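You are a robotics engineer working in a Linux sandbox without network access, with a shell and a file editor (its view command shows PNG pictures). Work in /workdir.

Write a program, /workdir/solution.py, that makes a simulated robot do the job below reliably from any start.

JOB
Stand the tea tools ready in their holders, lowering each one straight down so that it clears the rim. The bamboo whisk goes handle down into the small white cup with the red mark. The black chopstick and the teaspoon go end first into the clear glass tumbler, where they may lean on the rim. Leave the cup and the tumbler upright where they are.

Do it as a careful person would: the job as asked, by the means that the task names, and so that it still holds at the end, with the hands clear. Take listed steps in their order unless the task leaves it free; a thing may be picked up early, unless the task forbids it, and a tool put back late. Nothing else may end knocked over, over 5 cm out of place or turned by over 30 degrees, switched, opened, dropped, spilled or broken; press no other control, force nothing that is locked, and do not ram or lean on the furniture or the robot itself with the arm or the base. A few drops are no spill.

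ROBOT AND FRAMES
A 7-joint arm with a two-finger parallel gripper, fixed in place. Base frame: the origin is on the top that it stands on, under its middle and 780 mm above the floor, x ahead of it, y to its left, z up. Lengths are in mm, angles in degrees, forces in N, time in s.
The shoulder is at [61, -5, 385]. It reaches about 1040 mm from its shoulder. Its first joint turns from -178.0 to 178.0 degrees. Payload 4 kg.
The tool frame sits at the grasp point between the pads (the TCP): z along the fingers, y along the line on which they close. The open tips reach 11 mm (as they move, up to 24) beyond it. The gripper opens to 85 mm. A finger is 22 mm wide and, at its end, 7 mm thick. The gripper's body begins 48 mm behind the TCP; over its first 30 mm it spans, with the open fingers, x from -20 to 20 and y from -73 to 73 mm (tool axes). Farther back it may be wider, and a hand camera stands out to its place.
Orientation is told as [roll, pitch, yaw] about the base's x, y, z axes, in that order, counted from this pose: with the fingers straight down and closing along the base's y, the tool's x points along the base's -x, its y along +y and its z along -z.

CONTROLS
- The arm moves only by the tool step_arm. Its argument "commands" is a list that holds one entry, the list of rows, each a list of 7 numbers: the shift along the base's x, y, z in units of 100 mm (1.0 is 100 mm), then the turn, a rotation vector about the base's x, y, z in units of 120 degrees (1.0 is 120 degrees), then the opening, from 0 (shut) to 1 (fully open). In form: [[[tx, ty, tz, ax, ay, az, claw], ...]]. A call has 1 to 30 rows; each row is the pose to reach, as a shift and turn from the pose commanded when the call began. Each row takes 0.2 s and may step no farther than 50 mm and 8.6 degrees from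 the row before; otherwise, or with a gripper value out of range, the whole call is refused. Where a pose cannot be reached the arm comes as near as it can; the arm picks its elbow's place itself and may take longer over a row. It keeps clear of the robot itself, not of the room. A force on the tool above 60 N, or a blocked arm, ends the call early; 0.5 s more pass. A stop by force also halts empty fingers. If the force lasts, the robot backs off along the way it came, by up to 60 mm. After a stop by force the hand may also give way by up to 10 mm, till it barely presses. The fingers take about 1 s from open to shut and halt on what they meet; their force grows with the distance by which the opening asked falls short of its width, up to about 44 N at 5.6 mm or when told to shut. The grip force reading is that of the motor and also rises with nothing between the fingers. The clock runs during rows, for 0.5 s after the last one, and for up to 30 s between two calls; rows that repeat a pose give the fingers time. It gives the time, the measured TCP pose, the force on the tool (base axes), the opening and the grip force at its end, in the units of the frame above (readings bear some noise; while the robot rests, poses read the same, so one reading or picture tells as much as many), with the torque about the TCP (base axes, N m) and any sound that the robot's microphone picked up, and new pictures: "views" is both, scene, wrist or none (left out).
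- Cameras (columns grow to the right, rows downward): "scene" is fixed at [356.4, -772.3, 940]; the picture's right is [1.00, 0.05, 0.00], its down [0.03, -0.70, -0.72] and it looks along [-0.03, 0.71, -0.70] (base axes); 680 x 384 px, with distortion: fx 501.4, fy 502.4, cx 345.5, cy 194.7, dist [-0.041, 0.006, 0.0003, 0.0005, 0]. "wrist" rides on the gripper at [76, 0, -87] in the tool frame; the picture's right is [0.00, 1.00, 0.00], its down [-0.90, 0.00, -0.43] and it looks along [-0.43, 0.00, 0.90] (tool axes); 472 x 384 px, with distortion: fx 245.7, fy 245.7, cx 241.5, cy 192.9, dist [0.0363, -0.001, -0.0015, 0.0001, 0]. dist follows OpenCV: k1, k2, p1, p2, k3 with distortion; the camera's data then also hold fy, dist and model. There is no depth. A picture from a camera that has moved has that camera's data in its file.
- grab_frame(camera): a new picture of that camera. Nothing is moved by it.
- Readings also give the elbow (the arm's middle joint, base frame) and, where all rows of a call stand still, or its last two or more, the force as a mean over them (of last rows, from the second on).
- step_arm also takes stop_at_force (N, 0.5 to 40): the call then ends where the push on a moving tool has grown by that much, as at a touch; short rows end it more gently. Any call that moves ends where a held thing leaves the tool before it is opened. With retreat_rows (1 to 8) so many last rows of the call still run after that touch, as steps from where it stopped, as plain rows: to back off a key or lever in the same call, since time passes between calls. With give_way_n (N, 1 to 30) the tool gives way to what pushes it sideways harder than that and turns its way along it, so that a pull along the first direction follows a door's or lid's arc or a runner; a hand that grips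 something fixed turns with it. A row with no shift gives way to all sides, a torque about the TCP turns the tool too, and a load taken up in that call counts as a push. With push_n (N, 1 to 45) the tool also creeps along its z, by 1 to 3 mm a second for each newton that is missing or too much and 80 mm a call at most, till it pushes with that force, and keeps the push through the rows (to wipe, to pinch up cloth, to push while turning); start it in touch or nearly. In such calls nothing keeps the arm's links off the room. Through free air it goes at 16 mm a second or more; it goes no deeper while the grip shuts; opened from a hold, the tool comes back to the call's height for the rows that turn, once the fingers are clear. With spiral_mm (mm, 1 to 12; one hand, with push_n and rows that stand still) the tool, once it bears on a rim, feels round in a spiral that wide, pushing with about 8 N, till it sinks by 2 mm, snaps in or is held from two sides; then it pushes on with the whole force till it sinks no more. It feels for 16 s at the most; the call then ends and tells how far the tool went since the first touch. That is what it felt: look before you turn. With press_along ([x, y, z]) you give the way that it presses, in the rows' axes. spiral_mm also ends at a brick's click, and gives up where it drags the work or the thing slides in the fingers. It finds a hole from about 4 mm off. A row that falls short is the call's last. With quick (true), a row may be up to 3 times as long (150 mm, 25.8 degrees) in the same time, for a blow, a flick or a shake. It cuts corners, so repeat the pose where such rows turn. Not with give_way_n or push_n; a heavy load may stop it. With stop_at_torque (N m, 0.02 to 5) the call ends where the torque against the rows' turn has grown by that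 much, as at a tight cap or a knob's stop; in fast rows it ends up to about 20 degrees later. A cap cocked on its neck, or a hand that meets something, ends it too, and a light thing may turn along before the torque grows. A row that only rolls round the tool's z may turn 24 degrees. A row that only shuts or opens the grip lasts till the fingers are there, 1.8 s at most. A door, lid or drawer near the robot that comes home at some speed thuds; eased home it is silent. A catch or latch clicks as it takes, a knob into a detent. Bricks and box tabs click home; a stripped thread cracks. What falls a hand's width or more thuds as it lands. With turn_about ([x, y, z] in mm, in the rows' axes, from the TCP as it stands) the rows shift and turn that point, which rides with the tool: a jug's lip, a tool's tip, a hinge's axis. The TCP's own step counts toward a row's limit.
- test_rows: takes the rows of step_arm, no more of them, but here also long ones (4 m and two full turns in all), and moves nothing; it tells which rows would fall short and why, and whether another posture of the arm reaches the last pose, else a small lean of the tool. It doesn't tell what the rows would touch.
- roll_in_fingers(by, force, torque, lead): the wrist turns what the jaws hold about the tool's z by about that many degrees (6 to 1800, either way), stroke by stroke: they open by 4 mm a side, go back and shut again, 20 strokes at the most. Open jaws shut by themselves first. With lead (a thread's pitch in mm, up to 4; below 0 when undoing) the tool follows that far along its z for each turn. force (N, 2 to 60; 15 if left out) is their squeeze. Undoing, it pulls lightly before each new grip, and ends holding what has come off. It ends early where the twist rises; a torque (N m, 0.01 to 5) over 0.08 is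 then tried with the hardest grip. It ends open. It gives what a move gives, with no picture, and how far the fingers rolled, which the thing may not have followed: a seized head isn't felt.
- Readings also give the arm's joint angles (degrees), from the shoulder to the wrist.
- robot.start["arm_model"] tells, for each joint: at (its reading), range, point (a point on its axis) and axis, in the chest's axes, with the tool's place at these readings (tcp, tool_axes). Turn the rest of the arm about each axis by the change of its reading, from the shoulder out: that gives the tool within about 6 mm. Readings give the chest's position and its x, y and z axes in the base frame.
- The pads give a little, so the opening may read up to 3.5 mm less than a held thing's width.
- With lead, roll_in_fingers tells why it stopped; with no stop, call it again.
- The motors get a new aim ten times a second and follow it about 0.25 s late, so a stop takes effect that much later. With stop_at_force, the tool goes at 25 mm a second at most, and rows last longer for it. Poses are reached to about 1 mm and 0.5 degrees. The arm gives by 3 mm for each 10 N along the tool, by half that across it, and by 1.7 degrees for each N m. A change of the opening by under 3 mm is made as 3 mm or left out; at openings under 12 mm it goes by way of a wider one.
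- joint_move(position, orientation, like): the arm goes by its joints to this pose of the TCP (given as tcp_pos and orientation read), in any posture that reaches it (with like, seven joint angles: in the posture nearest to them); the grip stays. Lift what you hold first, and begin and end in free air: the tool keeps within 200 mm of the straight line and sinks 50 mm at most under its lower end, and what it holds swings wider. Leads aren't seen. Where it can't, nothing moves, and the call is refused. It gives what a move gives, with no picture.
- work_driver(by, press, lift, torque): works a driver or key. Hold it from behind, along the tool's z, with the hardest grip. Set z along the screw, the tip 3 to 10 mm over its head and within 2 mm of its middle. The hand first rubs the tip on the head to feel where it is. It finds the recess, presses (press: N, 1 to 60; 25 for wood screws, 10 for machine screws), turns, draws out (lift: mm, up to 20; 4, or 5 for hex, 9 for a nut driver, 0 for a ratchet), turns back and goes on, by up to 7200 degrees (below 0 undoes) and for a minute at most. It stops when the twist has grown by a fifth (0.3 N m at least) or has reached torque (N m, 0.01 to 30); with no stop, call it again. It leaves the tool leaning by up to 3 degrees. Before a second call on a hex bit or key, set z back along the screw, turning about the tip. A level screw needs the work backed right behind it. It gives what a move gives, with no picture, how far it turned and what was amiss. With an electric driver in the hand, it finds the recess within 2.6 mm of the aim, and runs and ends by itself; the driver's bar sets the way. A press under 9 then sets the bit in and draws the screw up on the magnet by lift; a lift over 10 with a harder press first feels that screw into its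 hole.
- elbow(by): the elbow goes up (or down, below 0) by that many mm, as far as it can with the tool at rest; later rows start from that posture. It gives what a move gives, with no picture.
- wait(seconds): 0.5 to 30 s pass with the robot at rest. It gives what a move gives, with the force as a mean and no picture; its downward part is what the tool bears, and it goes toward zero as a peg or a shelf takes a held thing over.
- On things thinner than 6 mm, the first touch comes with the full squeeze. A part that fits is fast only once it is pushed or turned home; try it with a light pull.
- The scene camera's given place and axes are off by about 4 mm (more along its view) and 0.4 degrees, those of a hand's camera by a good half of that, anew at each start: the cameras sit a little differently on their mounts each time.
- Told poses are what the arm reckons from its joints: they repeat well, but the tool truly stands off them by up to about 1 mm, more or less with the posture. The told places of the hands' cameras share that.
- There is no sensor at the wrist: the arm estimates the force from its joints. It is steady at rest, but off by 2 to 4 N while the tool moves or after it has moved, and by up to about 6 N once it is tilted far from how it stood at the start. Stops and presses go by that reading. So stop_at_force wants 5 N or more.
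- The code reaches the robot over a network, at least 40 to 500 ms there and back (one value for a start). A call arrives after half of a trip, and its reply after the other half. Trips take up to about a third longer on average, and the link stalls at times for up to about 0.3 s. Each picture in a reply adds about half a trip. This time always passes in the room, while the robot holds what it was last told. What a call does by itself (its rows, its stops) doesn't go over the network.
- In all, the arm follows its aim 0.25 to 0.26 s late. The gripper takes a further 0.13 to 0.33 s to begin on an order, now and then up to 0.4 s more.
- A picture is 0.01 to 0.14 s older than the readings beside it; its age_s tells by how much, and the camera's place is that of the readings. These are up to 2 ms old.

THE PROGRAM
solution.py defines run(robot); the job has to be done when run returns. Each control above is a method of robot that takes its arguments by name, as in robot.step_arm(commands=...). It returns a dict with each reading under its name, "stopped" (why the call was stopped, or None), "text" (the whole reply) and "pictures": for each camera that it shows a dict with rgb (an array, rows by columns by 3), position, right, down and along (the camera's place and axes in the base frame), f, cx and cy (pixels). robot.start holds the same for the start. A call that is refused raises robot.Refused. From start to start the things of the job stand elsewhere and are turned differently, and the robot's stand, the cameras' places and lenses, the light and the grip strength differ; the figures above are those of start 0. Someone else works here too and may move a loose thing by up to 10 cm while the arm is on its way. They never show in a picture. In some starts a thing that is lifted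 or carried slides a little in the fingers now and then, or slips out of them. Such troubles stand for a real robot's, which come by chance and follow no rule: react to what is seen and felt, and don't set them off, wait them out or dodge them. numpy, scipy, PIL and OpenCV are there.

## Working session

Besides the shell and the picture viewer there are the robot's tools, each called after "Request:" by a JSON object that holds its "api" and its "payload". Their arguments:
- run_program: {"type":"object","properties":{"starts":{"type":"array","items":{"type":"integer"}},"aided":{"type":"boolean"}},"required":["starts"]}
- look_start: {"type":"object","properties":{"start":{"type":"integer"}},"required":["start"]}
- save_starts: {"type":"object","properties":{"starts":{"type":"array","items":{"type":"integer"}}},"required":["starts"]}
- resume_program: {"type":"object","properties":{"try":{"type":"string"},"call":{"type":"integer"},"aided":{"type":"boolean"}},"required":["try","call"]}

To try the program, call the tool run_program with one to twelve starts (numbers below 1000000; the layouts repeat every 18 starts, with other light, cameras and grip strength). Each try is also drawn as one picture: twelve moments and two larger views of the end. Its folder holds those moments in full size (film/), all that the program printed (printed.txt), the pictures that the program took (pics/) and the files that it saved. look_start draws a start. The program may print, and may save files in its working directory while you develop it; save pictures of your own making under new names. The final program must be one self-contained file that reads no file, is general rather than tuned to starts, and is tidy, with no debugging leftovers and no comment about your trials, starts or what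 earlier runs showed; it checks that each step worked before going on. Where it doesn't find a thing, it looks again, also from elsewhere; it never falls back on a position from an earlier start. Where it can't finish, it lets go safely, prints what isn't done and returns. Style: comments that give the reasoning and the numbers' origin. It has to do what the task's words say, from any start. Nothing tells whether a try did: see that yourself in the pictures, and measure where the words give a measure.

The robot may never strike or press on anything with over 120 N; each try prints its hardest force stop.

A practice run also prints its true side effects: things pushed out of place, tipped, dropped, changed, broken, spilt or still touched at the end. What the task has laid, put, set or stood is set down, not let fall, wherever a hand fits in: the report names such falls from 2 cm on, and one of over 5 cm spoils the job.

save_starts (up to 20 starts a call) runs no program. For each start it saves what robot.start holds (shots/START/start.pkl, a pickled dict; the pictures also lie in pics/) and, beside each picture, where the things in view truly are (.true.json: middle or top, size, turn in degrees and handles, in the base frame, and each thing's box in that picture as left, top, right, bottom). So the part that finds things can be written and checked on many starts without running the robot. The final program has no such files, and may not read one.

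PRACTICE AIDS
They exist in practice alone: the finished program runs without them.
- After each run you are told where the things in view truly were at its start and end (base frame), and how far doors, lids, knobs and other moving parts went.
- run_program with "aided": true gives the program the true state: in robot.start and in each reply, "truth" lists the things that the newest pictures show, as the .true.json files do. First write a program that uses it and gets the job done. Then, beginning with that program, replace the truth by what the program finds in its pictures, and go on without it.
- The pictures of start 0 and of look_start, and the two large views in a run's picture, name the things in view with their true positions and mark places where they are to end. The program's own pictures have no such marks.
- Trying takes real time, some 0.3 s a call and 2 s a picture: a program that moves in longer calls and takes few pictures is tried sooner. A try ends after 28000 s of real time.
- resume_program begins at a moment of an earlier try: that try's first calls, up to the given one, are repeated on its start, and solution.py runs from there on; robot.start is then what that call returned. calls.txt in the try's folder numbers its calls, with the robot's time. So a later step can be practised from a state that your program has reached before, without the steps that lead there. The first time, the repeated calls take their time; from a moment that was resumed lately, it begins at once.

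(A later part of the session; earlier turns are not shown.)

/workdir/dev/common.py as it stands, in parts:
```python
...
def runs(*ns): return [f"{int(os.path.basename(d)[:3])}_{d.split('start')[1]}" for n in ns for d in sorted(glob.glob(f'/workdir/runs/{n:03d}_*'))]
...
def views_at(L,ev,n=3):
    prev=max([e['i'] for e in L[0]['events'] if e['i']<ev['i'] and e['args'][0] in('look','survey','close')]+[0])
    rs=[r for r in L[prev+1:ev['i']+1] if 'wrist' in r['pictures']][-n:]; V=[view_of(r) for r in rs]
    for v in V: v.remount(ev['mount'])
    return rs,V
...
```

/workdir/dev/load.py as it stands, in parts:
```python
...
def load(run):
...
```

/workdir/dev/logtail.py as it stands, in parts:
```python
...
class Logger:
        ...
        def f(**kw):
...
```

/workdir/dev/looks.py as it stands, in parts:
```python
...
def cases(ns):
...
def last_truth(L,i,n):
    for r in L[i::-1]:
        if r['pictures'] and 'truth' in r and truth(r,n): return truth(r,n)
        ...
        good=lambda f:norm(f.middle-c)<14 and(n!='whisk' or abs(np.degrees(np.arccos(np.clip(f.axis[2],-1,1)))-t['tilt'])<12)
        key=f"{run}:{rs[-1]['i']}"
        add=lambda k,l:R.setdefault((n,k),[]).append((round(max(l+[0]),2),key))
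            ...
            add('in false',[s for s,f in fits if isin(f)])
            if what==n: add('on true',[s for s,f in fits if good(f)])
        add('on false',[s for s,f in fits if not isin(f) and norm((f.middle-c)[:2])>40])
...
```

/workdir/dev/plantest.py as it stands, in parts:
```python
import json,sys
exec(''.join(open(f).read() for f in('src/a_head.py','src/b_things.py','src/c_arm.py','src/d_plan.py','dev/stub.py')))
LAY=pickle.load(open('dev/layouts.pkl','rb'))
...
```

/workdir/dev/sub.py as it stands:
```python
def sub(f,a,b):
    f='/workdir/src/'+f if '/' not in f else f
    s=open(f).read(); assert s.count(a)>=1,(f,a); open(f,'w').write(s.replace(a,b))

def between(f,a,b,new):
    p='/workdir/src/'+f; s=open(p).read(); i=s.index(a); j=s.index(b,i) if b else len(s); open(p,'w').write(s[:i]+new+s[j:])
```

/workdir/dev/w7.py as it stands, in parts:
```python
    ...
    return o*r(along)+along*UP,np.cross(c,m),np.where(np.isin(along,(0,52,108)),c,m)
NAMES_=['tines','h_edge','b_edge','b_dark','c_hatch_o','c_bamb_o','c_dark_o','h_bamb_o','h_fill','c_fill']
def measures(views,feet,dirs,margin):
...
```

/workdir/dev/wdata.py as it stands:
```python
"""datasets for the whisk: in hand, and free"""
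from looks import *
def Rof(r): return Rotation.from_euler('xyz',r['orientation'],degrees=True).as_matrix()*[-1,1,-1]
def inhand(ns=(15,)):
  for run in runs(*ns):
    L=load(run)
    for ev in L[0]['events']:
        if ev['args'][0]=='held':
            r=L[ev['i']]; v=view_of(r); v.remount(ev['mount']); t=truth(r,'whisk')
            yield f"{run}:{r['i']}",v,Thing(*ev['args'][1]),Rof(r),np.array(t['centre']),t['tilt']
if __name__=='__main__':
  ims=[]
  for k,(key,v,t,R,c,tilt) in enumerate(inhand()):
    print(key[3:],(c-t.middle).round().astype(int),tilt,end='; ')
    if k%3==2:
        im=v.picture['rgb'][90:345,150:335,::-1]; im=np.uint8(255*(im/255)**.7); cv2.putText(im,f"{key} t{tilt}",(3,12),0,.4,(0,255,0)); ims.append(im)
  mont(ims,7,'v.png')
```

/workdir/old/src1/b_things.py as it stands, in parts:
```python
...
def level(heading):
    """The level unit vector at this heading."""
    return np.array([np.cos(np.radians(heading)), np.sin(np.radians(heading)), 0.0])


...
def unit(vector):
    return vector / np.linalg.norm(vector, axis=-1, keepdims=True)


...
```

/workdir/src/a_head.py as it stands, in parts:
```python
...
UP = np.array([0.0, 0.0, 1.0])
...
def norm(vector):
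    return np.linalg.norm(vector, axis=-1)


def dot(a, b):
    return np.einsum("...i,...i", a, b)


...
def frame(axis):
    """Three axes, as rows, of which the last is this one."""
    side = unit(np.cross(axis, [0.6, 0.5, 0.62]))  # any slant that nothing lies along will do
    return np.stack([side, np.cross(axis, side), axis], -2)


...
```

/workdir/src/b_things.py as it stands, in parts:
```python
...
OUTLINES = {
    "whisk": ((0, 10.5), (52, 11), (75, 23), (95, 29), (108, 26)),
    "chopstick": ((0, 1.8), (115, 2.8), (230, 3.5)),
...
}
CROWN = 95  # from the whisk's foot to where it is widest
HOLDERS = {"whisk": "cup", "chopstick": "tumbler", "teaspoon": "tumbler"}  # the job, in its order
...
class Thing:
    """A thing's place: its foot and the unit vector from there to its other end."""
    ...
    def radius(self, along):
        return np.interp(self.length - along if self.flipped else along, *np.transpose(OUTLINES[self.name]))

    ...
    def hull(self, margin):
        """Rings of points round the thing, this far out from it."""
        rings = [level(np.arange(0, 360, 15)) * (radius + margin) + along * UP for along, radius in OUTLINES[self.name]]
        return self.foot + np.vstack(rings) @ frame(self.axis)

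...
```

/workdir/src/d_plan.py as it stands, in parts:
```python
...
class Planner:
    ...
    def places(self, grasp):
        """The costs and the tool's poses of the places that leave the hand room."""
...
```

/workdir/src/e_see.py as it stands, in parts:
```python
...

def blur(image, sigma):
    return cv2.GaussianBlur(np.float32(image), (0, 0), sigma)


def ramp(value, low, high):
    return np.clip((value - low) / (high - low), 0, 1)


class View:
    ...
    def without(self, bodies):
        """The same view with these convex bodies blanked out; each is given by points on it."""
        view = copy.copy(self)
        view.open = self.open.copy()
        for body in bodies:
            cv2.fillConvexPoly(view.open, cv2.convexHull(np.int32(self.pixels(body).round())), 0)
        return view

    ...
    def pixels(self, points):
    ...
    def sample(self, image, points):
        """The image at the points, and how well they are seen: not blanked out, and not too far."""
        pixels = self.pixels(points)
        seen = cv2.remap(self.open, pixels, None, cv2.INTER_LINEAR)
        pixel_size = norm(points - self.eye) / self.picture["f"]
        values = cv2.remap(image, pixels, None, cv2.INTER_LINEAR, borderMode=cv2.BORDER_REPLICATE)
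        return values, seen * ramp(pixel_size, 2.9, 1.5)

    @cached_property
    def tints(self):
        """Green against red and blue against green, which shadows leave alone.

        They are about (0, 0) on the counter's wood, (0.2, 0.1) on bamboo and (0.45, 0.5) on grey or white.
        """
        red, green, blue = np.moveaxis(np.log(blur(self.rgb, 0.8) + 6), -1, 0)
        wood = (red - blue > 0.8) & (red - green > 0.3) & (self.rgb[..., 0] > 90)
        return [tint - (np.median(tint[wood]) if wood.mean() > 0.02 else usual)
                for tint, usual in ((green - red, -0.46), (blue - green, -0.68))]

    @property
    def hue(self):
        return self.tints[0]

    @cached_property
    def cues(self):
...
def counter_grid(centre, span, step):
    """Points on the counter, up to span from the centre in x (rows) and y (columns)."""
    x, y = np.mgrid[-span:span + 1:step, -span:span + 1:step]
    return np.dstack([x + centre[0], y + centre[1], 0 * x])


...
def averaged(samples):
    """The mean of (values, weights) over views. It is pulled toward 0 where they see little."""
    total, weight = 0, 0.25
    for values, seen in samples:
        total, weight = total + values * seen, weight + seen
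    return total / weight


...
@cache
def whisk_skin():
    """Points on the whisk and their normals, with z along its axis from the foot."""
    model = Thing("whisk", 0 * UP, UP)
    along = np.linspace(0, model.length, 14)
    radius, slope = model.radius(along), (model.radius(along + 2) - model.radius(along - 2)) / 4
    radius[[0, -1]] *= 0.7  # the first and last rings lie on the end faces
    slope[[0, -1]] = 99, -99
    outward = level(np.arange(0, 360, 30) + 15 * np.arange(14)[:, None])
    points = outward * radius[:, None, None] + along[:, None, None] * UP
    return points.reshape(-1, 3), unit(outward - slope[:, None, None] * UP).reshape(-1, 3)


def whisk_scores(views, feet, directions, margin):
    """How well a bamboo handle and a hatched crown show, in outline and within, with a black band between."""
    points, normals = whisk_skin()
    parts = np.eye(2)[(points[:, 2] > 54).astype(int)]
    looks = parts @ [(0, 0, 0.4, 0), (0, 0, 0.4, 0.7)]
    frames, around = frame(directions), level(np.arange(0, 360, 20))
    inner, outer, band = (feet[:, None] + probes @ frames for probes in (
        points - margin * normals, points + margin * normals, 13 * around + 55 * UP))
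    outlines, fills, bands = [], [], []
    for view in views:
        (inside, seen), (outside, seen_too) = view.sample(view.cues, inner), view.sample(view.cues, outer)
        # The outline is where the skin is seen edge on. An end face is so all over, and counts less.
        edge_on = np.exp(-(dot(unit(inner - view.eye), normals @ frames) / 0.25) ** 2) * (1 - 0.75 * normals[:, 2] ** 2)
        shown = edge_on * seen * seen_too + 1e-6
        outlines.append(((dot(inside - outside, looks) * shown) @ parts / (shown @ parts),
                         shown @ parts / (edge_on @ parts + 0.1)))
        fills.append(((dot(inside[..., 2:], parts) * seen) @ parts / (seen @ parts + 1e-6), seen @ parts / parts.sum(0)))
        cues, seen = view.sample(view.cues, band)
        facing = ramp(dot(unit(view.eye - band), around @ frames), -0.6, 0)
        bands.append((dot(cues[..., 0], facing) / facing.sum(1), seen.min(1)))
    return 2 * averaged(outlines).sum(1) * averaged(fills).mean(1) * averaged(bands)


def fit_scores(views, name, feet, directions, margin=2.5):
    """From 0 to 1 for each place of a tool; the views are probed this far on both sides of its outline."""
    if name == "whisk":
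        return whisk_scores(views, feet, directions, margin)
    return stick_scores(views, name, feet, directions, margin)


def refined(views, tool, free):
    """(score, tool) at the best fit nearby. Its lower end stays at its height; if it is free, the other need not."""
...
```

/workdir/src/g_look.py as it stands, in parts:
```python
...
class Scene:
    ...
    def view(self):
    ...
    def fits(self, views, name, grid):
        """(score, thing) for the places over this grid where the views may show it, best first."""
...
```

```bash
cd /workdir && export OMP_NUM_THREADS=1 OPENBLAS_NUM_THREADS=1 && python3 - <<'E'
import sys; sys.path.insert(0,'dev')
from sub import *
sub('src/b_things.py','"whisk": ((0, 10.5), (52, 11), (75, 23), (95, 29), (108, 26)),','"whisk": ((0, 10.5), (51, 11.5), (70, 20), (84, 26), (95, 29), (108, 26)),')
between('src/e_see.py','@cache\ndef whisk_skin','def fit_scores','''@cache
def whisk_skin():
    """Rings of points on the whisk (z along its axis from the foot), their normals, and the way that lines run there.

    Lines run round the whisk at its ends and at its black band, and along it everywhere else.
    """
    model = Thing("whisk", 0 * UP, UP)
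    rings = np.r_[np.linspace(0, BAND, 6, endpoint=False), np.linspace(BAND, model.length, 8)]
    along, outward = np.repeat(rings, 16)[:, None], level(np.arange(16 * len(rings)) * 360 / 15.5)
    lengthwise = unit(4 * UP + outward * (model.radius(along + 2) - model.radius(along - 2)))
    around = np.cross(UP, outward)
    return (outward * model.radius(along) + along * UP, np.cross(around, lengthwise),
            np.where(np.isin(along, (0, BAND, model.length)), around, lengthwise))


class WhiskMatch:
    """Measures of how well a view shows the whisk at each of many places. Each comes with its weight."""

    def __init__(self, view, feet, directions, margin):
        along, frames = whisk_skin()[0][:, 2], frame(directions)
        points, normals, self.lines = (vectors @ frames for vectors in whisk_skin())
        self.view, self.points, self.directions = view, feet[:, None] + points, directions[:, None]
        self.handle, self.crown = along < BAND, along > BAND
        sight = unit(view.eye - self.points)
        facing = dot(sight, normals)
        self.band = (along == BAND) * ramp(facing, -0.6, 0)
        # The outline is where the skin is seen edge on, and where just one of an end face and the side is seen.
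        end = np.sign(dot(sight, self.directions)) * ((along == along.max()) * 1.0 - (along == 0))
        self.outline = np.where(end, ramp(facing * end, 0.1, -0.1), np.exp(-(facing / 0.25) ** 2))
        (inside, seen), (outside, seen_too) = (view.sample(view.cues, self.points + out * normals) for out in (-margin, margin))
        looks = np.where(self.crown[:, None], (0, 0, 0.35, 0.65), (0, 0, 1, 0))  # hatched bamboo, or plain
        self.inside, self.outside, self.seen = dot(inside, looks), dot(outside, looks), seen * seen_too

    def mean(self, values, where):
        weights = where * self.seen
        return dot(values, weights) / (weights.sum(1) + 1e-6), weights.sum(1) / (where.sum(-1) + 0.5)

    def contrast(self, part):
        return self.mean(self.inside - self.outside, part * self.outline)

    def fill(self, part):
        return self.mean(self.inside, part)

    def blackness(self):
        return self.mean(self.view.sample(self.view.cues, self.points + 3 * self.directions)[0][..., 0], self.band)

    def alignment(self, where):
        """From -1 where the picture's edges cross the whisk's lines to 1 where they run with them."""
        run = (self.view.pixels(self.points + self.lines) - self.view.pixels(self.points)) @ [1, 1j]
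        edges = self.view.sample(self.view.edges, self.points)[0] @ [1, 1j]
        return self.mean(-(edges * np.exp(-2j * np.angle(run))).real, where)


def whisk_scores(views, feet, directions, margin):
    """How well a bamboo handle and a hatched crown show, in outline and within, with a black band between."""
    matches = [WhiskMatch(view, feet, directions, margin) for view in views]
    contrast = fill = 0
    upper = 0.45 + 0.3 * directions[:, 2]  # the end that is on top shows best, as the other is in its shade
    for part, share in ((matches[0].crown, upper), (matches[0].handle, 1 - upper)):
        contrast += share * averaged(match.contrast(part) for match in matches)
        fill += share * averaged(match.fill(part) for match in matches)
    return 3 * contrast * fill * averaged(match.blackness() for match in matches)


''')
sub('src/b_things.py',"CROWN = 95  # from the whisk's foot to where it is widest","BAND, CROWN = 52, 95  # from the whisk's foot to its black band, and to where it is widest")
sub('src/e_see.py','''    @cached_property
    def cues(self):''','''    @cached_property
    def edges(self):
        """The way across edges as (cos, sin) of twice its angle, which leaves out its sign; short where they are faint."""
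        down, right = np.gradient(blur(np.log(self.rgb + 25), 0.6), axis=(0, 1))
        edges = ((right + 1j * down) ** 2).sum(-1)
        return blur(np.dstack([edges.real, edges.imag]), 1) / (blur(abs(edges), 1.5) + 0.02 ** 2)[..., None]

    @cached_property
    def cues(self):''')
E
cd dev; sed -i "s/if what==n: add('on true',/if what==n: add(('inv' if t['tilt']>170 and n=='whisk' else 'on')+' true',/" looks.py
(time python3 looks.py whisk 7 9 10 12) > o1.txt 2>&1 & (time python3 looks.py whisk 13 15) > o2.txt 2>&1; wait; cat o1.txt o2.txt
```

```text
('whisk', 'in false') 46 median 0.02 0.13(9_39:44) 0.09(7_35:68) 0.08(9_41:45) 0.08(7_21:62) 0.07(9_43:43)
('whisk', 'on true') 24 median 0.41 0.15(7_33:55) 0.18(12_33:40) 0.33(10_56:40) 0.34(10_54:39) 0.34(10_59:40)
('whisk', 'on false') 64 median 0.06 0.14(9_49:47) 0.14(12_49:72) 0.12(10_56:48) 0.11(9_37:121) 0.11(7_31:54)
('whisk', 'inv true') 1 median 0.22 0.22(9_37:80)
('whisk', 'in true') 18 median 0.35 0.14(12_33:184) 0.14(12_33:224) 0.16(12_33:230) 0.2(12_33:76) 0.22(10_56:73)
('whisk', 'in wrongpose/true') 18 median 0.44 0.83(12_49:72) 0.74(12_33:224) 0.74(10_59:73) 0.65(9_41:94) 0.6(12_33:184)

real	1m26.612s
user	1m25.392s
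sys	0m0.937s
('whisk', 'in false') 44 median 0 0.1(13_58:49) 0.06(13_63:47) 0.06(13_49:47) 0.05(15_46:40) 0.04(13_61:47)
('whisk', 'on true') 25 median 0.36 0.13(15_33:48) 0.16(15_33:105) 0.17(15_33:135) 0.17(15_33:167) 0.18(15_33:78)
('whisk', 'on false') 67 median 0.04 0.13(13_49:74) 0.12(15_37:41) 0.12(13_49:47) 0.07(15_37:78) 0.07(13_58:151)
('whisk', 'in true') 23 median 0.49 0.27(13_63:174) 0.28(13_63:74) 0.29(13_49:176) 0.32(13_61:215) 0.32(13_61:84)
('whisk', 'in wrongpose/true') 23 median 0.41 0.83(13_61:215) 0.7(13_49:74) 0.64(13_61:110) 0.61(13_58:85) 0.52(13_49:176)
('whisk', 'inv true') 11 median 0.18 0(15_33:225) 0.07(15_33:184) 0.08(15_33:233) 0.09(15_33:239) 0.09(15_33:246)

real	1m10.730s
user	1m9.395s
sys	0m0.753sTraceback (most recent call last):
  File "<stdin>", line 4, in <module>
  File "/workdir/dev/sub.py", line 6, in between
    p='/workdir/src/'+f; s=open(p).read(); i=s.index(a); j=s.index(b,i) if b else len(s); open(p,'w').write(s[:i]+new+s[j:])
                           ~~~~^^^
FileNotFoundError: [Errno 2] No such file or directory: '/workdir/src/src/e_see.py'
```

```bash
cd /workdir && export OMP_NUM_THREADS=1 OPENBLAS_NUM_THREADS=1 && cat > dev/sub.py <<'E'
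import os
def _p(f): return '/workdir/src/'+os.path.basename(f)
def sub(f,a,b):
    s=open(_p(f)).read(); assert s.count(a)==1,(s.count(a),a[:60]); open(_p(f),'w').write(s.replace(a,b))
def between(f,a,b,new):
    s=open(_p(f)).read(); i=s.index(a); j=s.index(b,i) if b else len(s); open(_p(f),'w').write(s[:i]+new+s[j:])
E
grep -n '"whisk": ((' src/b_things.py; cp src/e_see.py dev/e_see_old.py; python3 - <<'E'
import sys; sys.path.insert(0,'dev')
from sub import *
between('src/e_see.py','@cache\ndef whisk_skin','def fit_scores','''@cache
def whisk_skin():
    """Rings of points on the whisk (z along its axis from the foot), their normals, and the way that lines run there.

    Lines run round the whisk at its ends and at its black band, and along it everywhere else.
    """
    model = Thing("whisk", 0 * UP, UP)
    rings = np.r_[np.linspace(0, BAND, 6, endpoint=False), np.linspace(BAND, model.length, 8)]
    along, outward = np.repeat(rings, 16)[:, None], level(np.arange(16 * len(rings)) * 360 / 15.5)
    lengthwise = unit(4 * UP + outward * (model.radius(along + 2) - model.radius(along - 2)))
    around = np.cross(UP, outward)
    return (outward * model.radius(along) + along * UP, np.cross(around, lengthwise),
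            np.where(np.isin(along, (0, BAND, model.length)), around, lengthwise))


class WhiskMatch:
    """Measures of how well a view shows the whisk at each of many places. Each comes with its weight."""

    def __init__(self, view, feet, directions, margin):
        along, frames = whisk_skin()[0][:, 2], frame(directions)
        points, normals, self.lines = (vectors @ frames for vectors in whisk_skin())
        self.view, self.points, self.directions = view, feet[:, None] + points, directions[:, None]
        self.handle, self.crown = along < BAND, along > BAND
        sight = unit(view.eye - self.points)
        facing = dot(sight, normals)
        self.band = (along == BAND) * ramp(facing, -0.6, 0)
        # The outline is where the skin is seen edge on, and where just one of an end face and the side is seen.
        end = np.sign(dot(sight, self.directions)) * ((along == along.max()) * 1.0 - (along == 0))
        self.outline = np.where(end, ramp(facing * end, 0.1, -0.1), np.exp(-(facing / 0.25) ** 2))
        (inside, seen), (outside, seen_too) = (view.sample(view.cues, self.points + out * normals) for out in (-margin, margin))
        looks = np.where(self.crown[:, None], (0, 0, 0.35, 0.65), (0, 0, 1, 0))  # hatched bamboo, or plain
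        self.inside, self.outside, self.seen = dot(inside, looks), dot(outside, looks), seen * seen_too

    def mean(self, values, where):
        weights = where * self.seen
        return dot(values, weights) / (weights.sum(1) + 1e-6), weights.sum(1) / (where.sum(-1) + 0.5)

    def contrast(self, part):
        return self.mean(self.inside - self.outside, part * self.outline)

    def fill(self, part):
        return self.mean(self.inside, part)

    def blackness(self):
        return self.mean(self.view.sample(self.view.cues, self.points + 3 * self.directions)[0][..., 0], self.band)

    def alignment(self, where):
        """From -1 where the picture's edges cross the whisk's lines to 1 where they run with them."""
        run = (self.view.pixels(self.points + self.lines) - self.view.pixels(self.points)) @ [1, 1j]
        edges = self.view.sample(self.view.edges, self.points)[0] @ [1, 1j]
        return self.mean(-(edges * np.exp(-2j * np.angle(run))).real, where)


def whisk_scores(views, feet, directions, margin):
    """How well a bamboo handle and a hatched crown show, in outline and within, with a black band between."""
    matches = [WhiskMatch(view, feet, directions, margin) for view in views]
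    contrast = fill = 0
    upper = 0.45 + 0.3 * directions[:, 2]  # the end that is on top shows best, as the other is in its shade
    for part, share in ((matches[0].crown, upper), (matches[0].handle, 1 - upper)):
        contrast += share * averaged(match.contrast(part) for match in matches)
        fill += share * averaged(match.fill(part) for match in matches)
    return 3 * contrast * fill * averaged(match.blackness() for match in matches)


''')
sub('src/b_things.py',"CROWN = 95  # from the whisk's foot to where it is widest","BAND, CROWN = 52, 95  # from the whisk's foot to its black band, and to where it is widest")
sub('src/e_see.py','''    @cached_property
    def cues(self):''','''    @cached_property
    def edges(self):
        """The way across edges as (cos, sin) of twice its angle, which leaves out its sign; short where they are faint."""
        down, right = np.gradient(blur(np.log(self.rgb + 25), 0.6), axis=(0, 1))
        edges = ((right + 1j * down) ** 2).sum(-1)
        return blur(np.dstack([edges.real, edges.imag]), 1) / (blur(abs(edges), 1.5) + 0.02 ** 2)[..., None]

    @cached_property
    def cues(self):''')
E
cd dev
(time python3 looks.py whisk 7 9 10 12) > o1.txt 2>&1 & (time python3 looks.py whisk 13 15) > o2.txt 2>&1; wait; cat o1.txt o2.txt | grep -v -E '^(user|sys|$)'
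```

```text
6:    "whisk": ((0, 10.5), (51, 11.5), (70, 20), (84, 26), (95, 29), (108, 26)),
('whisk', 'in false') 46 median 0.02 0.12(9_39:44) 0.09(7_35:68) 0.07(9_41:45) 0.07(7_32:69) 0.07(7_22:70)
('whisk', 'on true') 24 median 0.35 0.11(7_33:55) 0.12(12_33:40) 0.22(10_59:40) 0.25(10_56:40) 0.29(10_54:39)
('whisk', 'on false') 64 median 0.04 0.28(10_59:73) 0.27(9_37:121) 0.18(7_20:64) 0.13(10_56:48) 0.11(12_33:224)
('whisk', 'inv true') 1 median 0.37 0.37(9_37:80)
('whisk', 'in true') 18 median 0.35 0.09(12_33:224) 0.11(12_33:184) 0.14(12_33:230) 0.17(12_33:76) 0.21(10_56:73)
('whisk', 'in wrongpose/true') 18 median 0.29 0.84(9_41:94) 0.84(12_33:224) 0.63(12_33:184) 0.57(10_56:73) 0.52(12_33:230)
real	2m19.748s
('whisk', 'in false') 44 median 0 0.09(13_58:49) 0.07(13_63:47) 0.06(13_49:47) 0.05(13_61:47) 0.04(15_46:40)
('whisk', 'on true') 25 median 0.28 0.09(15_33:48) 0.1(15_33:105) 0.1(15_33:135) 0.1(15_33:78) 0.11(15_33:90)
('whisk', 'on false') 67 median 0.03 0.25(13_58:151) 0.25(13_58:127) 0.25(13_58:103) 0.24(13_58:115) 0.23(13_58:91)
('whisk', 'in true') 23 median 0.47 0.27(13_63:174) 0.28(13_63:74) 0.3(13_49:176) 0.31(13_49:74) 0.32(13_61:215)
('whisk', 'in wrongpose/true') 23 median 0.43 0.82(13_61:215) 0.65(13_61:110) 0.62(13_49:74) 0.59(13_58:85) 0.59(13_58:133)
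('whisk', 'inv true') 11 median 0.36 0.25(15_33:184) 0.25(15_33:225) 0.29(15_33:239) 0.29(15_33:246) 0.34(15_33:233)
real	2m9.109s
```

```bash
cd /workdir/dev && export OMP_NUM_THREADS=1 OPENBLAS_NUM_THREADS=1 && cat > w9.py <<'E'
"""mine candidates with the present score; keep them; store features for all kept"""
from wdata import *
FN=['core_h','core_t','b_dark','core_dark','c_hatch_o','c_bamb_o','c_dark_o','h_bamb_o','h_fill','c_hatch','c_bamb','h_edge','b_edge','tines']
def feats(views,feet,dirs):
    out=[]
    for v in views:
        m=WhiskMatch(v,feet,dirs,2.5); n=whisk_skin()[1]@frame(dirs); a,z=(v.sample(v.cues,m.points+o*n)[0] for o in(-2.5,2.5)); d=a-z
        c,s=v.sample(v.cues,feet[:,None]+np.array([3,12,21,30,40,72,80,88,96])[:,None]*dirs[:,None]); s=s.mean(1); co,ho=m.crown*m.outline,m.handle*m.outline
        X=[(c[:,:5,2].mean(1),s),(c[:,5:,2].mean(1),s),m.blackness(),(c[...,0].mean(1),s),m.mean(d[...,3],co),m.mean(d[...,2],co),m.mean(d[...,0],co),m.mean(d[...,2],ho),m.mean(a[...,2],m.handle),m.mean(a[...,3],m.crown),m.mean(a[...,2],m.crown),m.alignment(ho),m.alignment(m.band),m.alignment(m.crown)]
        out.append(np.array(X).swapaxes(0,1))
    return averaged(out).T
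if __name__=='__main__':
  fn=sys.argv[1]; DB=pickle.load(open(fn,'rb')) if os.path.exists(fn) else {}
  for run,L,rs,V,sc,what in cases([*map(int,sys.argv[2:])]):
    key=f"{run}:{rs[-1]['i']}"; t=last_truth(L,rs[-1]['i'],'whisk'); c=np.array(t['centre'],float)
    if what not in('whisk','cup'): continue
    ctr=c if what=='whisk' else sc.known['cup'].foot; [(v.edges,v.cues) for v in V]; V2=[v.without(t.hull(1) for t in sc.obstacles) for v in V]
    e=DB.setdefault(key,dict(what=what,c=c,tilt=t['tilt'],P=[]))
    e['P']+=[(f.foot,f.axis) for s,f in sc.fits(V,'whisk',counter_grid(ctr,200,2))]; P=np.array(e['P']); e['X']=feats(V2,P[:,0],P[:,1])
  pickle.dump(DB,open(fn,'wb'))
E
cat > w10.py <<'E'
from w9 import *
DB={}; [DB.update(pickle.load(open(f,'rb'))) for f in('wc.pkl','wd.pkl')]
pk=lambda z:'inv' if z<-.9 else 'lying' if z<.5 else 'up'
for k,e in DB.items():
    P=np.array(e['P']); d=norm(P[:,0]+54*P[:,1]-e['c']); e['z']=P[:,1,2]; e['true']=(d<8)&(abs(np.degrees(np.arccos(e['z'].clip(-1,1)))-e['tilt'])<10); e['far']=d>90; e['near']=(d>14)&~e['far']
    e['kind']='inv' if e['tilt']>170 else 'lying' if e['tilt']>60 else 'lean' if e['tilt']>10 else 'cup' if e['c'][2]>57 else 'up'
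def rep(name,f):
    S={k:f(dict(zip(FN,e['X'].T),z=e['z'])) for k,e in DB.items()}; mx=lambda k,w:max([*S[k][DB[k][w]],1e-3]); kd=lambda k,w:pk(DB[k]['z'][np.argmax(S[k]*DB[k][w])])
    tr=sorted((round(mx(k,'true'),2),k,e['kind']) for k,e in DB.items() if e['what']=='whisk' and e['true'].any())
    fa=sorted(((round(mx(k,'far'),2),k,kd(k,'far')) for k in DB),reverse=True)
    ne=sorted(((round(mx(k,'near')/mx(k,'true'),2),k,e['kind'],kd(k,'near')) for k,e in DB.items() if e['true'].any() and e['what']=='whisk'),reverse=True)
    P=lambda l:' '.join(':'.join(map(str,x)) for x in l[:5]); print(name,'med',tr[len(tr)//2][0],'\n  true',P(tr),'\n  far',P(fa),'\n  near',P(ne))
if __name__=='__main__':
  print(FN); R=lambda x:' '.join(f"{100*a:3.0f}" for a in x)
  for k in('up','cup','inv','lying'):
    for soft in(0,1):
      X=[e['X'][e['true']][0] for key,e in DB.items() if e['kind']==k and e['true'].any() and ('_33:' in key)==soft]
      if X: print(f"{k:6}{soft}",R(np.median(X,0)))
  for k in('up','inv','lying'):
    l=sorted([(i,key,x) for key,e in DB.items() for i,x,z,f in zip((e['X'][:,4]+e['X'][:,5]+e['X'][:,7])*e['X'][:,2]*(e['X'][:,8]+e['X'][:,9]),e['X'],e['z'],e['far']) if f and pk(z)==k],key=lambda a:-a[0])
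    for i,key,x in l[:4]: print(f"F {k:5}",R(x),key)
E
rm -f wc.pkl wd.pkl; python3 w9.py wc.pkl 7 9 10 12 & python3 w9.py wd.pkl 13 15; wait; python3 w10.py
```

```text
['core_h', 'core_t', 'b_dark', 'core_dark', 'c_hatch_o', 'c_bamb_o', 'c_dark_o', 'h_bamb_o', 'h_fill', 'c_hatch', 'c_bamb', 'h_edge', 'b_edge', 'tines']
up    0  58  56  56  35  48  21   7  19  49  83  26  24  23   7
up    1  67  62  40  29  23  27   0  20  56  31  28  11  19   2
cup   0  85  79  52  35  37  25  -6  21  81  87  53  29   5  -4
cup   1  91  88  42  33  13  23  -5  24  89  32  53  23  14  -5
inv   0  80  34  53  33  21   5  13  42  68  59  23  45  45  10
inv   1  77  36  47  21   5  13   2  41  67  15  32  44  41   6
lying 0  80  70  80   9  36  44  -7  36  62  88  59  71  61  35
F up     67  20  60  44  16  17   6  20  50  37  31   1  31  -8 9_39:44
F up     64   5  62  44  17  15   6  13  47  43  29  -5  28   1 9_39:44
F up     33  21  60  59  15  10   6  17  46  40  22  32  12 -20 7_35:68
F up     45   6  67  46  16  12   5  14  35  37  20  -4  26  -9 13_58:49
F inv    70  65  51  76  11  -0   7  43  51  31   8 -11  20   1 9_37:121
F inv    36  16  65  37  18  10  12   7  41  42  32 -16  21  -7 13_49:74
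F inv    16   0  60  71  17  10  11  10  18  53  13  -5  21  -0 7_22:70
F inv    33  35  51  54  15  13   7  10  36  43  31   1  32   2 9_39:44
F lying  40  43  80  32  17   7  13   6  43  37  29  -9   9  -1 13_49:47
F lying  91  13  47   1   5   4  -2  26  88  30  14  26  49   9 10_56:48
F lying  48  15  77  35  16   5  12  13  37  35  20   7   5 -12 12_49:47
F lying  35  37  60  29   9   4  10  27  36  37  26  -9   7  -5 12_49:47
```

```bash
cd /workdir/dev && export OMP_NUM_THREADS=1 OPENBLAS_NUM_THREADS=1 && cat > w11.py <<'E'
from w10 import *
for ex in sys.argv[1:]: rep(ex,lambda x:eval(ex,dict(np=np),x))
E
python3 w11.py "(c_hatch_o+c_bamb_o+h_bamb_o)*(core_h+core_t)*b_dark" "(c_hatch_o+c_bamb_o+h_bamb_o+h_edge/2)*(core_h+core_t)*b_dark" "(c_hatch_o/2+c_bamb_o+h_bamb_o/2+h_edge/2)*(core_h+core_t)*b_dark*1.5"  "(c_hatch_o+c_bamb_o+h_bamb_o)*(core_h+core_t)*b_dark*(1-core_dark)*1.5" "(c_hatch_o/2+c_bamb_o+h_bamb_o/2+h_edge/3)*(core_h+core_t)*b_dark*(1-core_dark)*2" "(c_hatch_o/2+c_bamb_o+h_bamb_o/2)*(core_h*core_t)**.5*b_dark*(1-core_dark)*5"
```

```text
(c_hatch_o+c_bamb_o+h_bamb_o)*(core_h+core_t)*b_dark med 0.58 
  true 0.17:15_33:225:inv 0.26:13_49:40:up 0.29:12_33:224:cup 0.3:15_33:184:inv 0.3:15_33:233:inv 
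  far 0.37:9_37:121:inv 0.28:9_39:44:up 0.21:13_58:151:up 0.21:10_59:73:inv 0.2:7_35:68:up 
  near 0.82:12_33:224:cup:up 0.65:13_63:74:cup:up 0.62:10_56:73:cup:up 0.61:12_33:184:cup:up 0.59:13_61:110:cup:up
(c_hatch_o+c_bamb_o+h_bamb_o+h_edge/2)*(core_h+core_t)*b_dark med 0.64 
  true 0.24:15_33:225:inv 0.3:12_33:224:cup 0.3:13_49:40:up 0.33:15_33:48:up 0.36:15_33:135:up 
  far 0.37:10_59:73:inv 0.33:9_37:121:inv 0.31:13_58:151:up 0.31:13_49:176:inv 0.3:13_58:115:up 
  near 1.09:12_33:224:cup:up 0.77:10_56:73:cup:up 0.66:13_63:74:cup:up 0.58:12_33:184:cup:up 0.55:12_33:76:cup:up
(c_hatch_o/2+c_bamb_o+h_bamb_o/2+h_edge/2)*(core_h+core_t)*b_dark*1.5 med 0.65 
  true 0.24:15_33:225:inv 0.29:13_49:40:up 0.34:12_33:224:cup 0.34:15_33:48:up 0.38:15_33:135:up 
  far 0.4:10_59:73:inv 0.36:13_58:151:up 0.35:13_58:115:up 0.34:13_58:103:up 0.34:13_49:176:inv 
  near 0.95:12_33:224:cup:up 0.81:10_56:73:cup:up 0.67:13_63:74:cup:up 0.55:12_33:76:cup:up 0.54:10_54:95:cup:up
(c_hatch_o+c_bamb_o+h_bamb_o)*(core_h+core_t)*b_dark*(1-core_dark)*1.5 med 0.55 
  true 0.2:15_33:225:inv 0.22:7_33:55:up 0.26:12_33:224:cup 0.3:13_49:40:up 0.32:7_32:56:up 
  far 0.25:10_56:48:lying 0.24:13_58:151:up 0.23:9_39:44:up 0.23:13_49:74:lying 0.22:7_20:64:up 
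  near 1.06:12_33:224:cup:up 0.68:12_33:184:cup:up 0.67:13_63:74:cup:up 0.61:10_56:73:cup:up 0.57:13_63:174:cup:up
(c_hatch_o/2+c_bamb_o+h_bamb_o/2+h_edge/3)*(core_h+core_t)*b_dark*(1-core_dark)*2 med 0.54 
  true 0.2:7_33:55:up 0.22:15_33:225:inv 0.26:12_33:224:cup 0.27:7_32:56:up 0.28:13_49:40:up 
  far 0.31:13_58:151:up 0.3:13_58:115:up 0.29:13_58:139:up 0.28:10_59:73:inv 0.27:7_20:64:up 
  near 1.07:12_33:224:cup:up 0.72:10_56:73:cup:up 0.7:13_63:74:cup:up 0.59:12_33:76:cup:up 0.57:12_33:184:cup:up
(c_hatch_o/2+c_bamb_o+h_bamb_o/2)*(core_h*core_t)**.5*b_dark*(1-core_dark)*5 med 0.59 
  true 0.14:15_33:225:inv 0.21:9_37:80:inv 0.22:7_33:55:up 0.28:13_49:40:up 0.29:15_46:92:inv 
  far 0.27:7_20:64:up 0.25:13_58:151:up 0.25:13_58:115:up 0.24:13_58:139:up 0.24:13_58:103:up 
  near 0.73:12_33:224:cup:up 0.6:13_63:74:cup:up 0.57:12_33:184:cup:up 0.56:10_56:73:cup:up 0.51:13_63:174:cup:up
```

```bash
cd /workdir && export OMP_NUM_THREADS=1 OPENBLAS_NUM_THREADS=1 && python3 - <<'E'
import sys; sys.path.insert(0,'dev')
from sub import *
between('src/e_see.py','class WhiskMatch','def fit_scores','''class WhiskMatch:
    """Measures of how well a view shows the whisk at each of many places. Each comes with its weight."""

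    def __init__(self, view, feet, directions, margin):
        along, frames = whisk_skin()[0][:, 2], frame(directions)
        points, normals, self.lines = (vectors @ frames for vectors in whisk_skin())
        self.view, self.feet, self.directions = view, feet[:, None], directions[:, None]
        self.points = self.feet + points
        self.handle, self.crown = along < BAND, along > BAND
        sight = unit(view.eye - self.points)
        facing = dot(sight, normals)
        self.band = (along == BAND) * ramp(facing, -0.6, 0)
        # The outline is where the skin is seen edge on, and where just one of an end face and the side is seen.
        end = np.sign(dot(sight, self.directions)) * ((along == along.max()) * 1.0 - (along == 0))
        self.outline = np.where(end, ramp(facing * end, 0.1, -0.1), np.exp(-(facing / 0.25) ** 2))
        (inside, seen), (outside, seen_too) = (view.sample(view.cues, self.points + out * normals) for out in (-margin, margin))
        self.steps, self.seen = inside - outside, seen * seen_too

    def mean(self, values, where):
        weights = where * self.seen
        return dot(values, weights) / (weights.sum(1) + 1e-6), weights.sum(1) / (where.sum(-1) + 0.5)

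    def crown_contrast(self):
        return self.mean(self.steps[..., BAMBOO] + self.steps[..., HATCHED], self.crown * self.outline)

    def handle_contrast(self):
        return self.mean(self.steps[..., BAMBOO], self.handle * self.outline)

    def blackness(self):
        return self.mean(self.view.sample(self.view.cues, self.points + 3 * self.directions)[0][..., DARK], self.band)

    def core(self):
        """Bamboo all along the axis: the handle, and the tuft within the crown. A soft camera shows that too."""
        cues, seen = self.view.sample(self.view.cues, self.feet + np.r_[3:45:9, 72:100:7][:, None] * self.directions)
        return np.mean(cues[..., BAMBOO] * (1 - cues[..., DARK] / 2), 1), seen.mean(1)

    def alignment(self, where):
        """From -1 where the picture's edges cross the whisk's lines to 1 where they run with them."""
        run = (self.view.pixels(self.points + self.lines) - self.view.pixels(self.points)) @ [1, 1j]
        edges = self.view.sample(self.view.edges, self.points)[0] @ [1, 1j]
        return self.mean(-(edges * np.exp(-2j * np.angle(run))).real, where)


def whisk_scores(views, feet, directions, margin):
    """How well a bamboo handle and a hatched crown show, in outline and within, with a black band between."""
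    matches = (WhiskMatch(view, feet, directions, margin) for view in views)
    crown, handle, core, band = averaged(
        np.swapaxes([m.crown_contrast(), m.handle_contrast(), m.core(), m.blackness()], 0, 1) for m in matches)
    return 1.5 * (crown + handle) * core * band


''')
sub('src/e_see.py','def blur(image','DARK, FOREIGN, BAMBOO, HATCHED = range(4)  # the order of a view\'s cues\n\n\ndef blur(image')
E
cd dev
python3 w9.py wc.pkl 7 9 10 12 & python3 w9.py wd.pkl 13 15; wait; python3 w11.py "(c_hatch_o+c_bamb_o+h_bamb_o)*(core_h+core_t)*b_dark*(1-core_dark/2)*.75" "(c_hatch_o+c_bamb_o+h_bamb_o)*(core_h+core_t)*b_dark*.6" "(c_hatch_o+c_bamb_o+c_dark_o+h_bamb_o)*(core_h+core_t)*b_dark*.6"  "(c_hatch_o+c_bamb_o+h_bamb_o*(1-z/3))*(core_h*core_t)**.5*b_dark*(1-core_dark/2)*1.5"
```

```text
(c_hatch_o+c_bamb_o+h_bamb_o)*(core_h+core_t)*b_dark*(1-core_dark/2)*.75 med 0.35 
  true 0.12:15_33:225:inv 0.17:13_49:40:up 0.2:15_33:184:inv 0.2:15_33:239:inv 0.2:15_33:48:up 
  far 0.18:9_37:121:inv 0.16:9_39:44:up 0.14:13_58:151:up 0.14:13_49:74:lying 0.14:13_49:47:lying 
  near 0.93:10_56:73:cup:up 0.88:12_33:224:cup:up 0.65:13_63:74:cup:up 0.63:12_33:184:cup:up 0.62:13_61:78:lean:up
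(c_hatch_o+c_bamb_o+h_bamb_o)*(core_h+core_t)*b_dark*.6 med 0.35 
  true 0.1:15_33:225:inv 0.16:13_49:40:up 0.18:15_33:184:inv 0.18:15_33:233:inv 0.18:15_33:239:inv 
  far 0.23:9_37:121:inv 0.17:9_39:44:up 0.14:7_21:62:up 0.13:7_35:68:up 0.13:13_58:151:up 
  near 0.93:10_56:73:cup:up 0.87:12_33:224:cup:up 0.66:13_61:78:lean:up 0.65:13_63:74:cup:up 0.6:13_61:110:cup:up
(c_hatch_o+c_bamb_o+c_dark_o+h_bamb_o)*(core_h+core_t)*b_dark*.6 med 0.38 
  true 0.11:15_33:225:inv 0.17:13_49:40:up 0.18:12_33:224:cup 0.19:15_33:184:inv 0.19:15_33:239:inv 
  far 0.26:9_37:121:inv 0.23:9_39:44:up 0.19:13_49:47:lying 0.17:7_21:62:up 0.17:10_56:73:up 
  near 1.11:10_56:73:cup:up 1.1:12_33:224:cup:up 0.74:12_33:76:cup:inv 0.71:12_33:184:cup:up 0.71:10_54:95:cup:up
(c_hatch_o+c_bamb_o+h_bamb_o*(1-z/3))*(core_h*core_t)**.5*b_dark*(1-core_dark/2)*1.5 med 0.32 
  true 0.12:15_33:225:inv 0.16:13_49:40:up 0.18:15_33:48:up 0.2:15_33:135:up 0.2:7_33:55:up 
  far 0.23:9_37:121:inv 0.17:10_59:73:inv 0.15:13_58:79:inv 0.15:13_58:103:inv 0.14:13_58:91:inv 
  near 0.84:10_56:73:cup:up 0.78:12_33:224:cup:up 0.67:12_33:76:cup:inv 0.57:13_63:74:cup:up 0.57:13_61:78:lean:up
```

```bash
cd /workdir/dev && export OMP_NUM_THREADS=1 OPENBLAS_NUM_THREADS=1 && cat > w12.py <<'E'
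from w10 import *
f=lambda x:eval("(c_hatch_o+c_bamb_o+h_bamb_o)*(core_h+core_t)*b_dark*(1-core_dark/2)*.75",{},x)
for k in('up','inv','lying','cup'):
    E=[]
    for e in DB.values():
        if e['kind']==k and e['what']=='whisk': p=e['P'][f(dict(zip(FN,e['X'].T))).argmax()]; E.append(norm(p[0]+54*p[1]-e['c']))
    print(k,np.median(E).round(1),np.max(E).round(1))
for run in runs(10,12,13,15):
    L=load(run); print('\n'+run,end=' ')
    for ev in L[0]['events']:
        if ev['args'][0]=='look' and ev['args'][1] in HOLDERS: name=ev['args'][1]
        if ev['args'][0]=='close' and name=='whisk':
            rs,V=views_at(L,ev,1); t=last_truth(L,ev['i'],'whisk'); k=Thing(*ev['known']['whisk']); s,w=refined(V,k,False)
            print(f"{'MOVED ' if norm(k.middle-t['centre'])>8 else ''}t{t['tilt']} {s:.2f} e{norm(w.middle-t['centre']):.1f}",end='|')
E
python3 w12.py
```

```text
up 2.1 4.6
inv 1.6 2.1
lying 1.9 2.3
cup 3.2 11.8

10_54 t0 0.37 e2.1|t0 0.42 e2.7|MOVED t0 0.07 e43.1|MOVED t0 0.15 e43.2|
10_56 t0 0.60 e2.0|t0 0.37 e0.8|
10_59 t0 0.26 e1.9|t0 0.17 e3.0|
12_33 t0 0.28 e2.3|t0 0.25 e1.3|
12_37 t0 0.36 e0.9|t0 0.30 e0.9|
12_46 t0 0.40 e3.1|t0 0.39 e1.0|
12_49 t0 0.42 e3.8|t0 0.75 e3.4|
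13_49 t0 0.61 e3.9|t0 0.73 e3.5|
13_58 t0 0.32 e2.4|t0 0.25 e3.5|
13_61 t0 0.35 e1.6|t0 0.49 e1.4|t32 0.46 e3.9|t32 0.59 e3.7|
13_63 t0 0.51 e1.3|t0 0.31 e1.8|
15_33 t0 0.22 e3.0|t0 0.22 e1.6|t0 0.17 e2.3|t0 0.25 e3.3|t0 0.18 e2.5|t0 0.20 e2.3|t0 0.18 e2.4|t0 0.39 e0.8|t0 0.32 e1.2|t0 0.23 e0.8|MOVED t179 0.00 e69.5|
15_37 t0 0.34 e0.4|t0 0.34 e1.9|t0 0.37 e1.7|MOVED t79 0.02 e42.1|
15_46 t0 0.40 e2.2|MOVED t148 0.01 e52.7|t180 0.11 e2.0|t180 0.05 e3.5|t180 0.05 e3.1|t180 0.05 e1.1|t180 0.05 e3.0|t180 0.09 e9.1|
15_72 t0 0.38 e2.7|t0 0.38 e2.3|t0 0.34 e1.2|t0 0.36 e0.5|t0 0.25 e1.3|t0 0.38 e2.7|t0 0.23 e2.8|t0 0.24 e2.5|t0 0.43 e1.6|t0 0.52 e1.8|t0 0.47 e4.2|t0 0.29 e4.6|t0 0.40 e2.2|t0 0.36 e1.6|
```

```bash
cd /workdir/dev && export OMP_NUM_THREADS=1 OPENBLAS_NUM_THREADS=1 && grep close ../runs/010_start54/notes.txt | head -4; grep close ../runs/013_start49/notes.txt | head -2; python3 load.py 3 1 15_46:82 10_54:$(grep close ../runs/010_start54/notes.txt | sed -n 4p | cut -d' ' -f1) 13_49:$(grep close ../runs/013_start49/notes.txt | sed -n 2p | cut -d' ' -f1)
```

```text
49 t90 close 100 0.45 [-0.2 -0.7  0. ] 1.00
51 t92 close 45 0.49 [ 0.3 -0.6  0. ] 1.00
82 t143 close 100 0.26 [-1.4  1.7  0. ] 1.00
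84 t145 close 45 0.31 [-0.5  3.   0. ] 1.00
52 t100 close 100 0.37 [-0.5 -0.3 -0. ] 0 1.00
54 t102 close 45 0.46 [-0.5  0.2  0. ] 0 1.00
```

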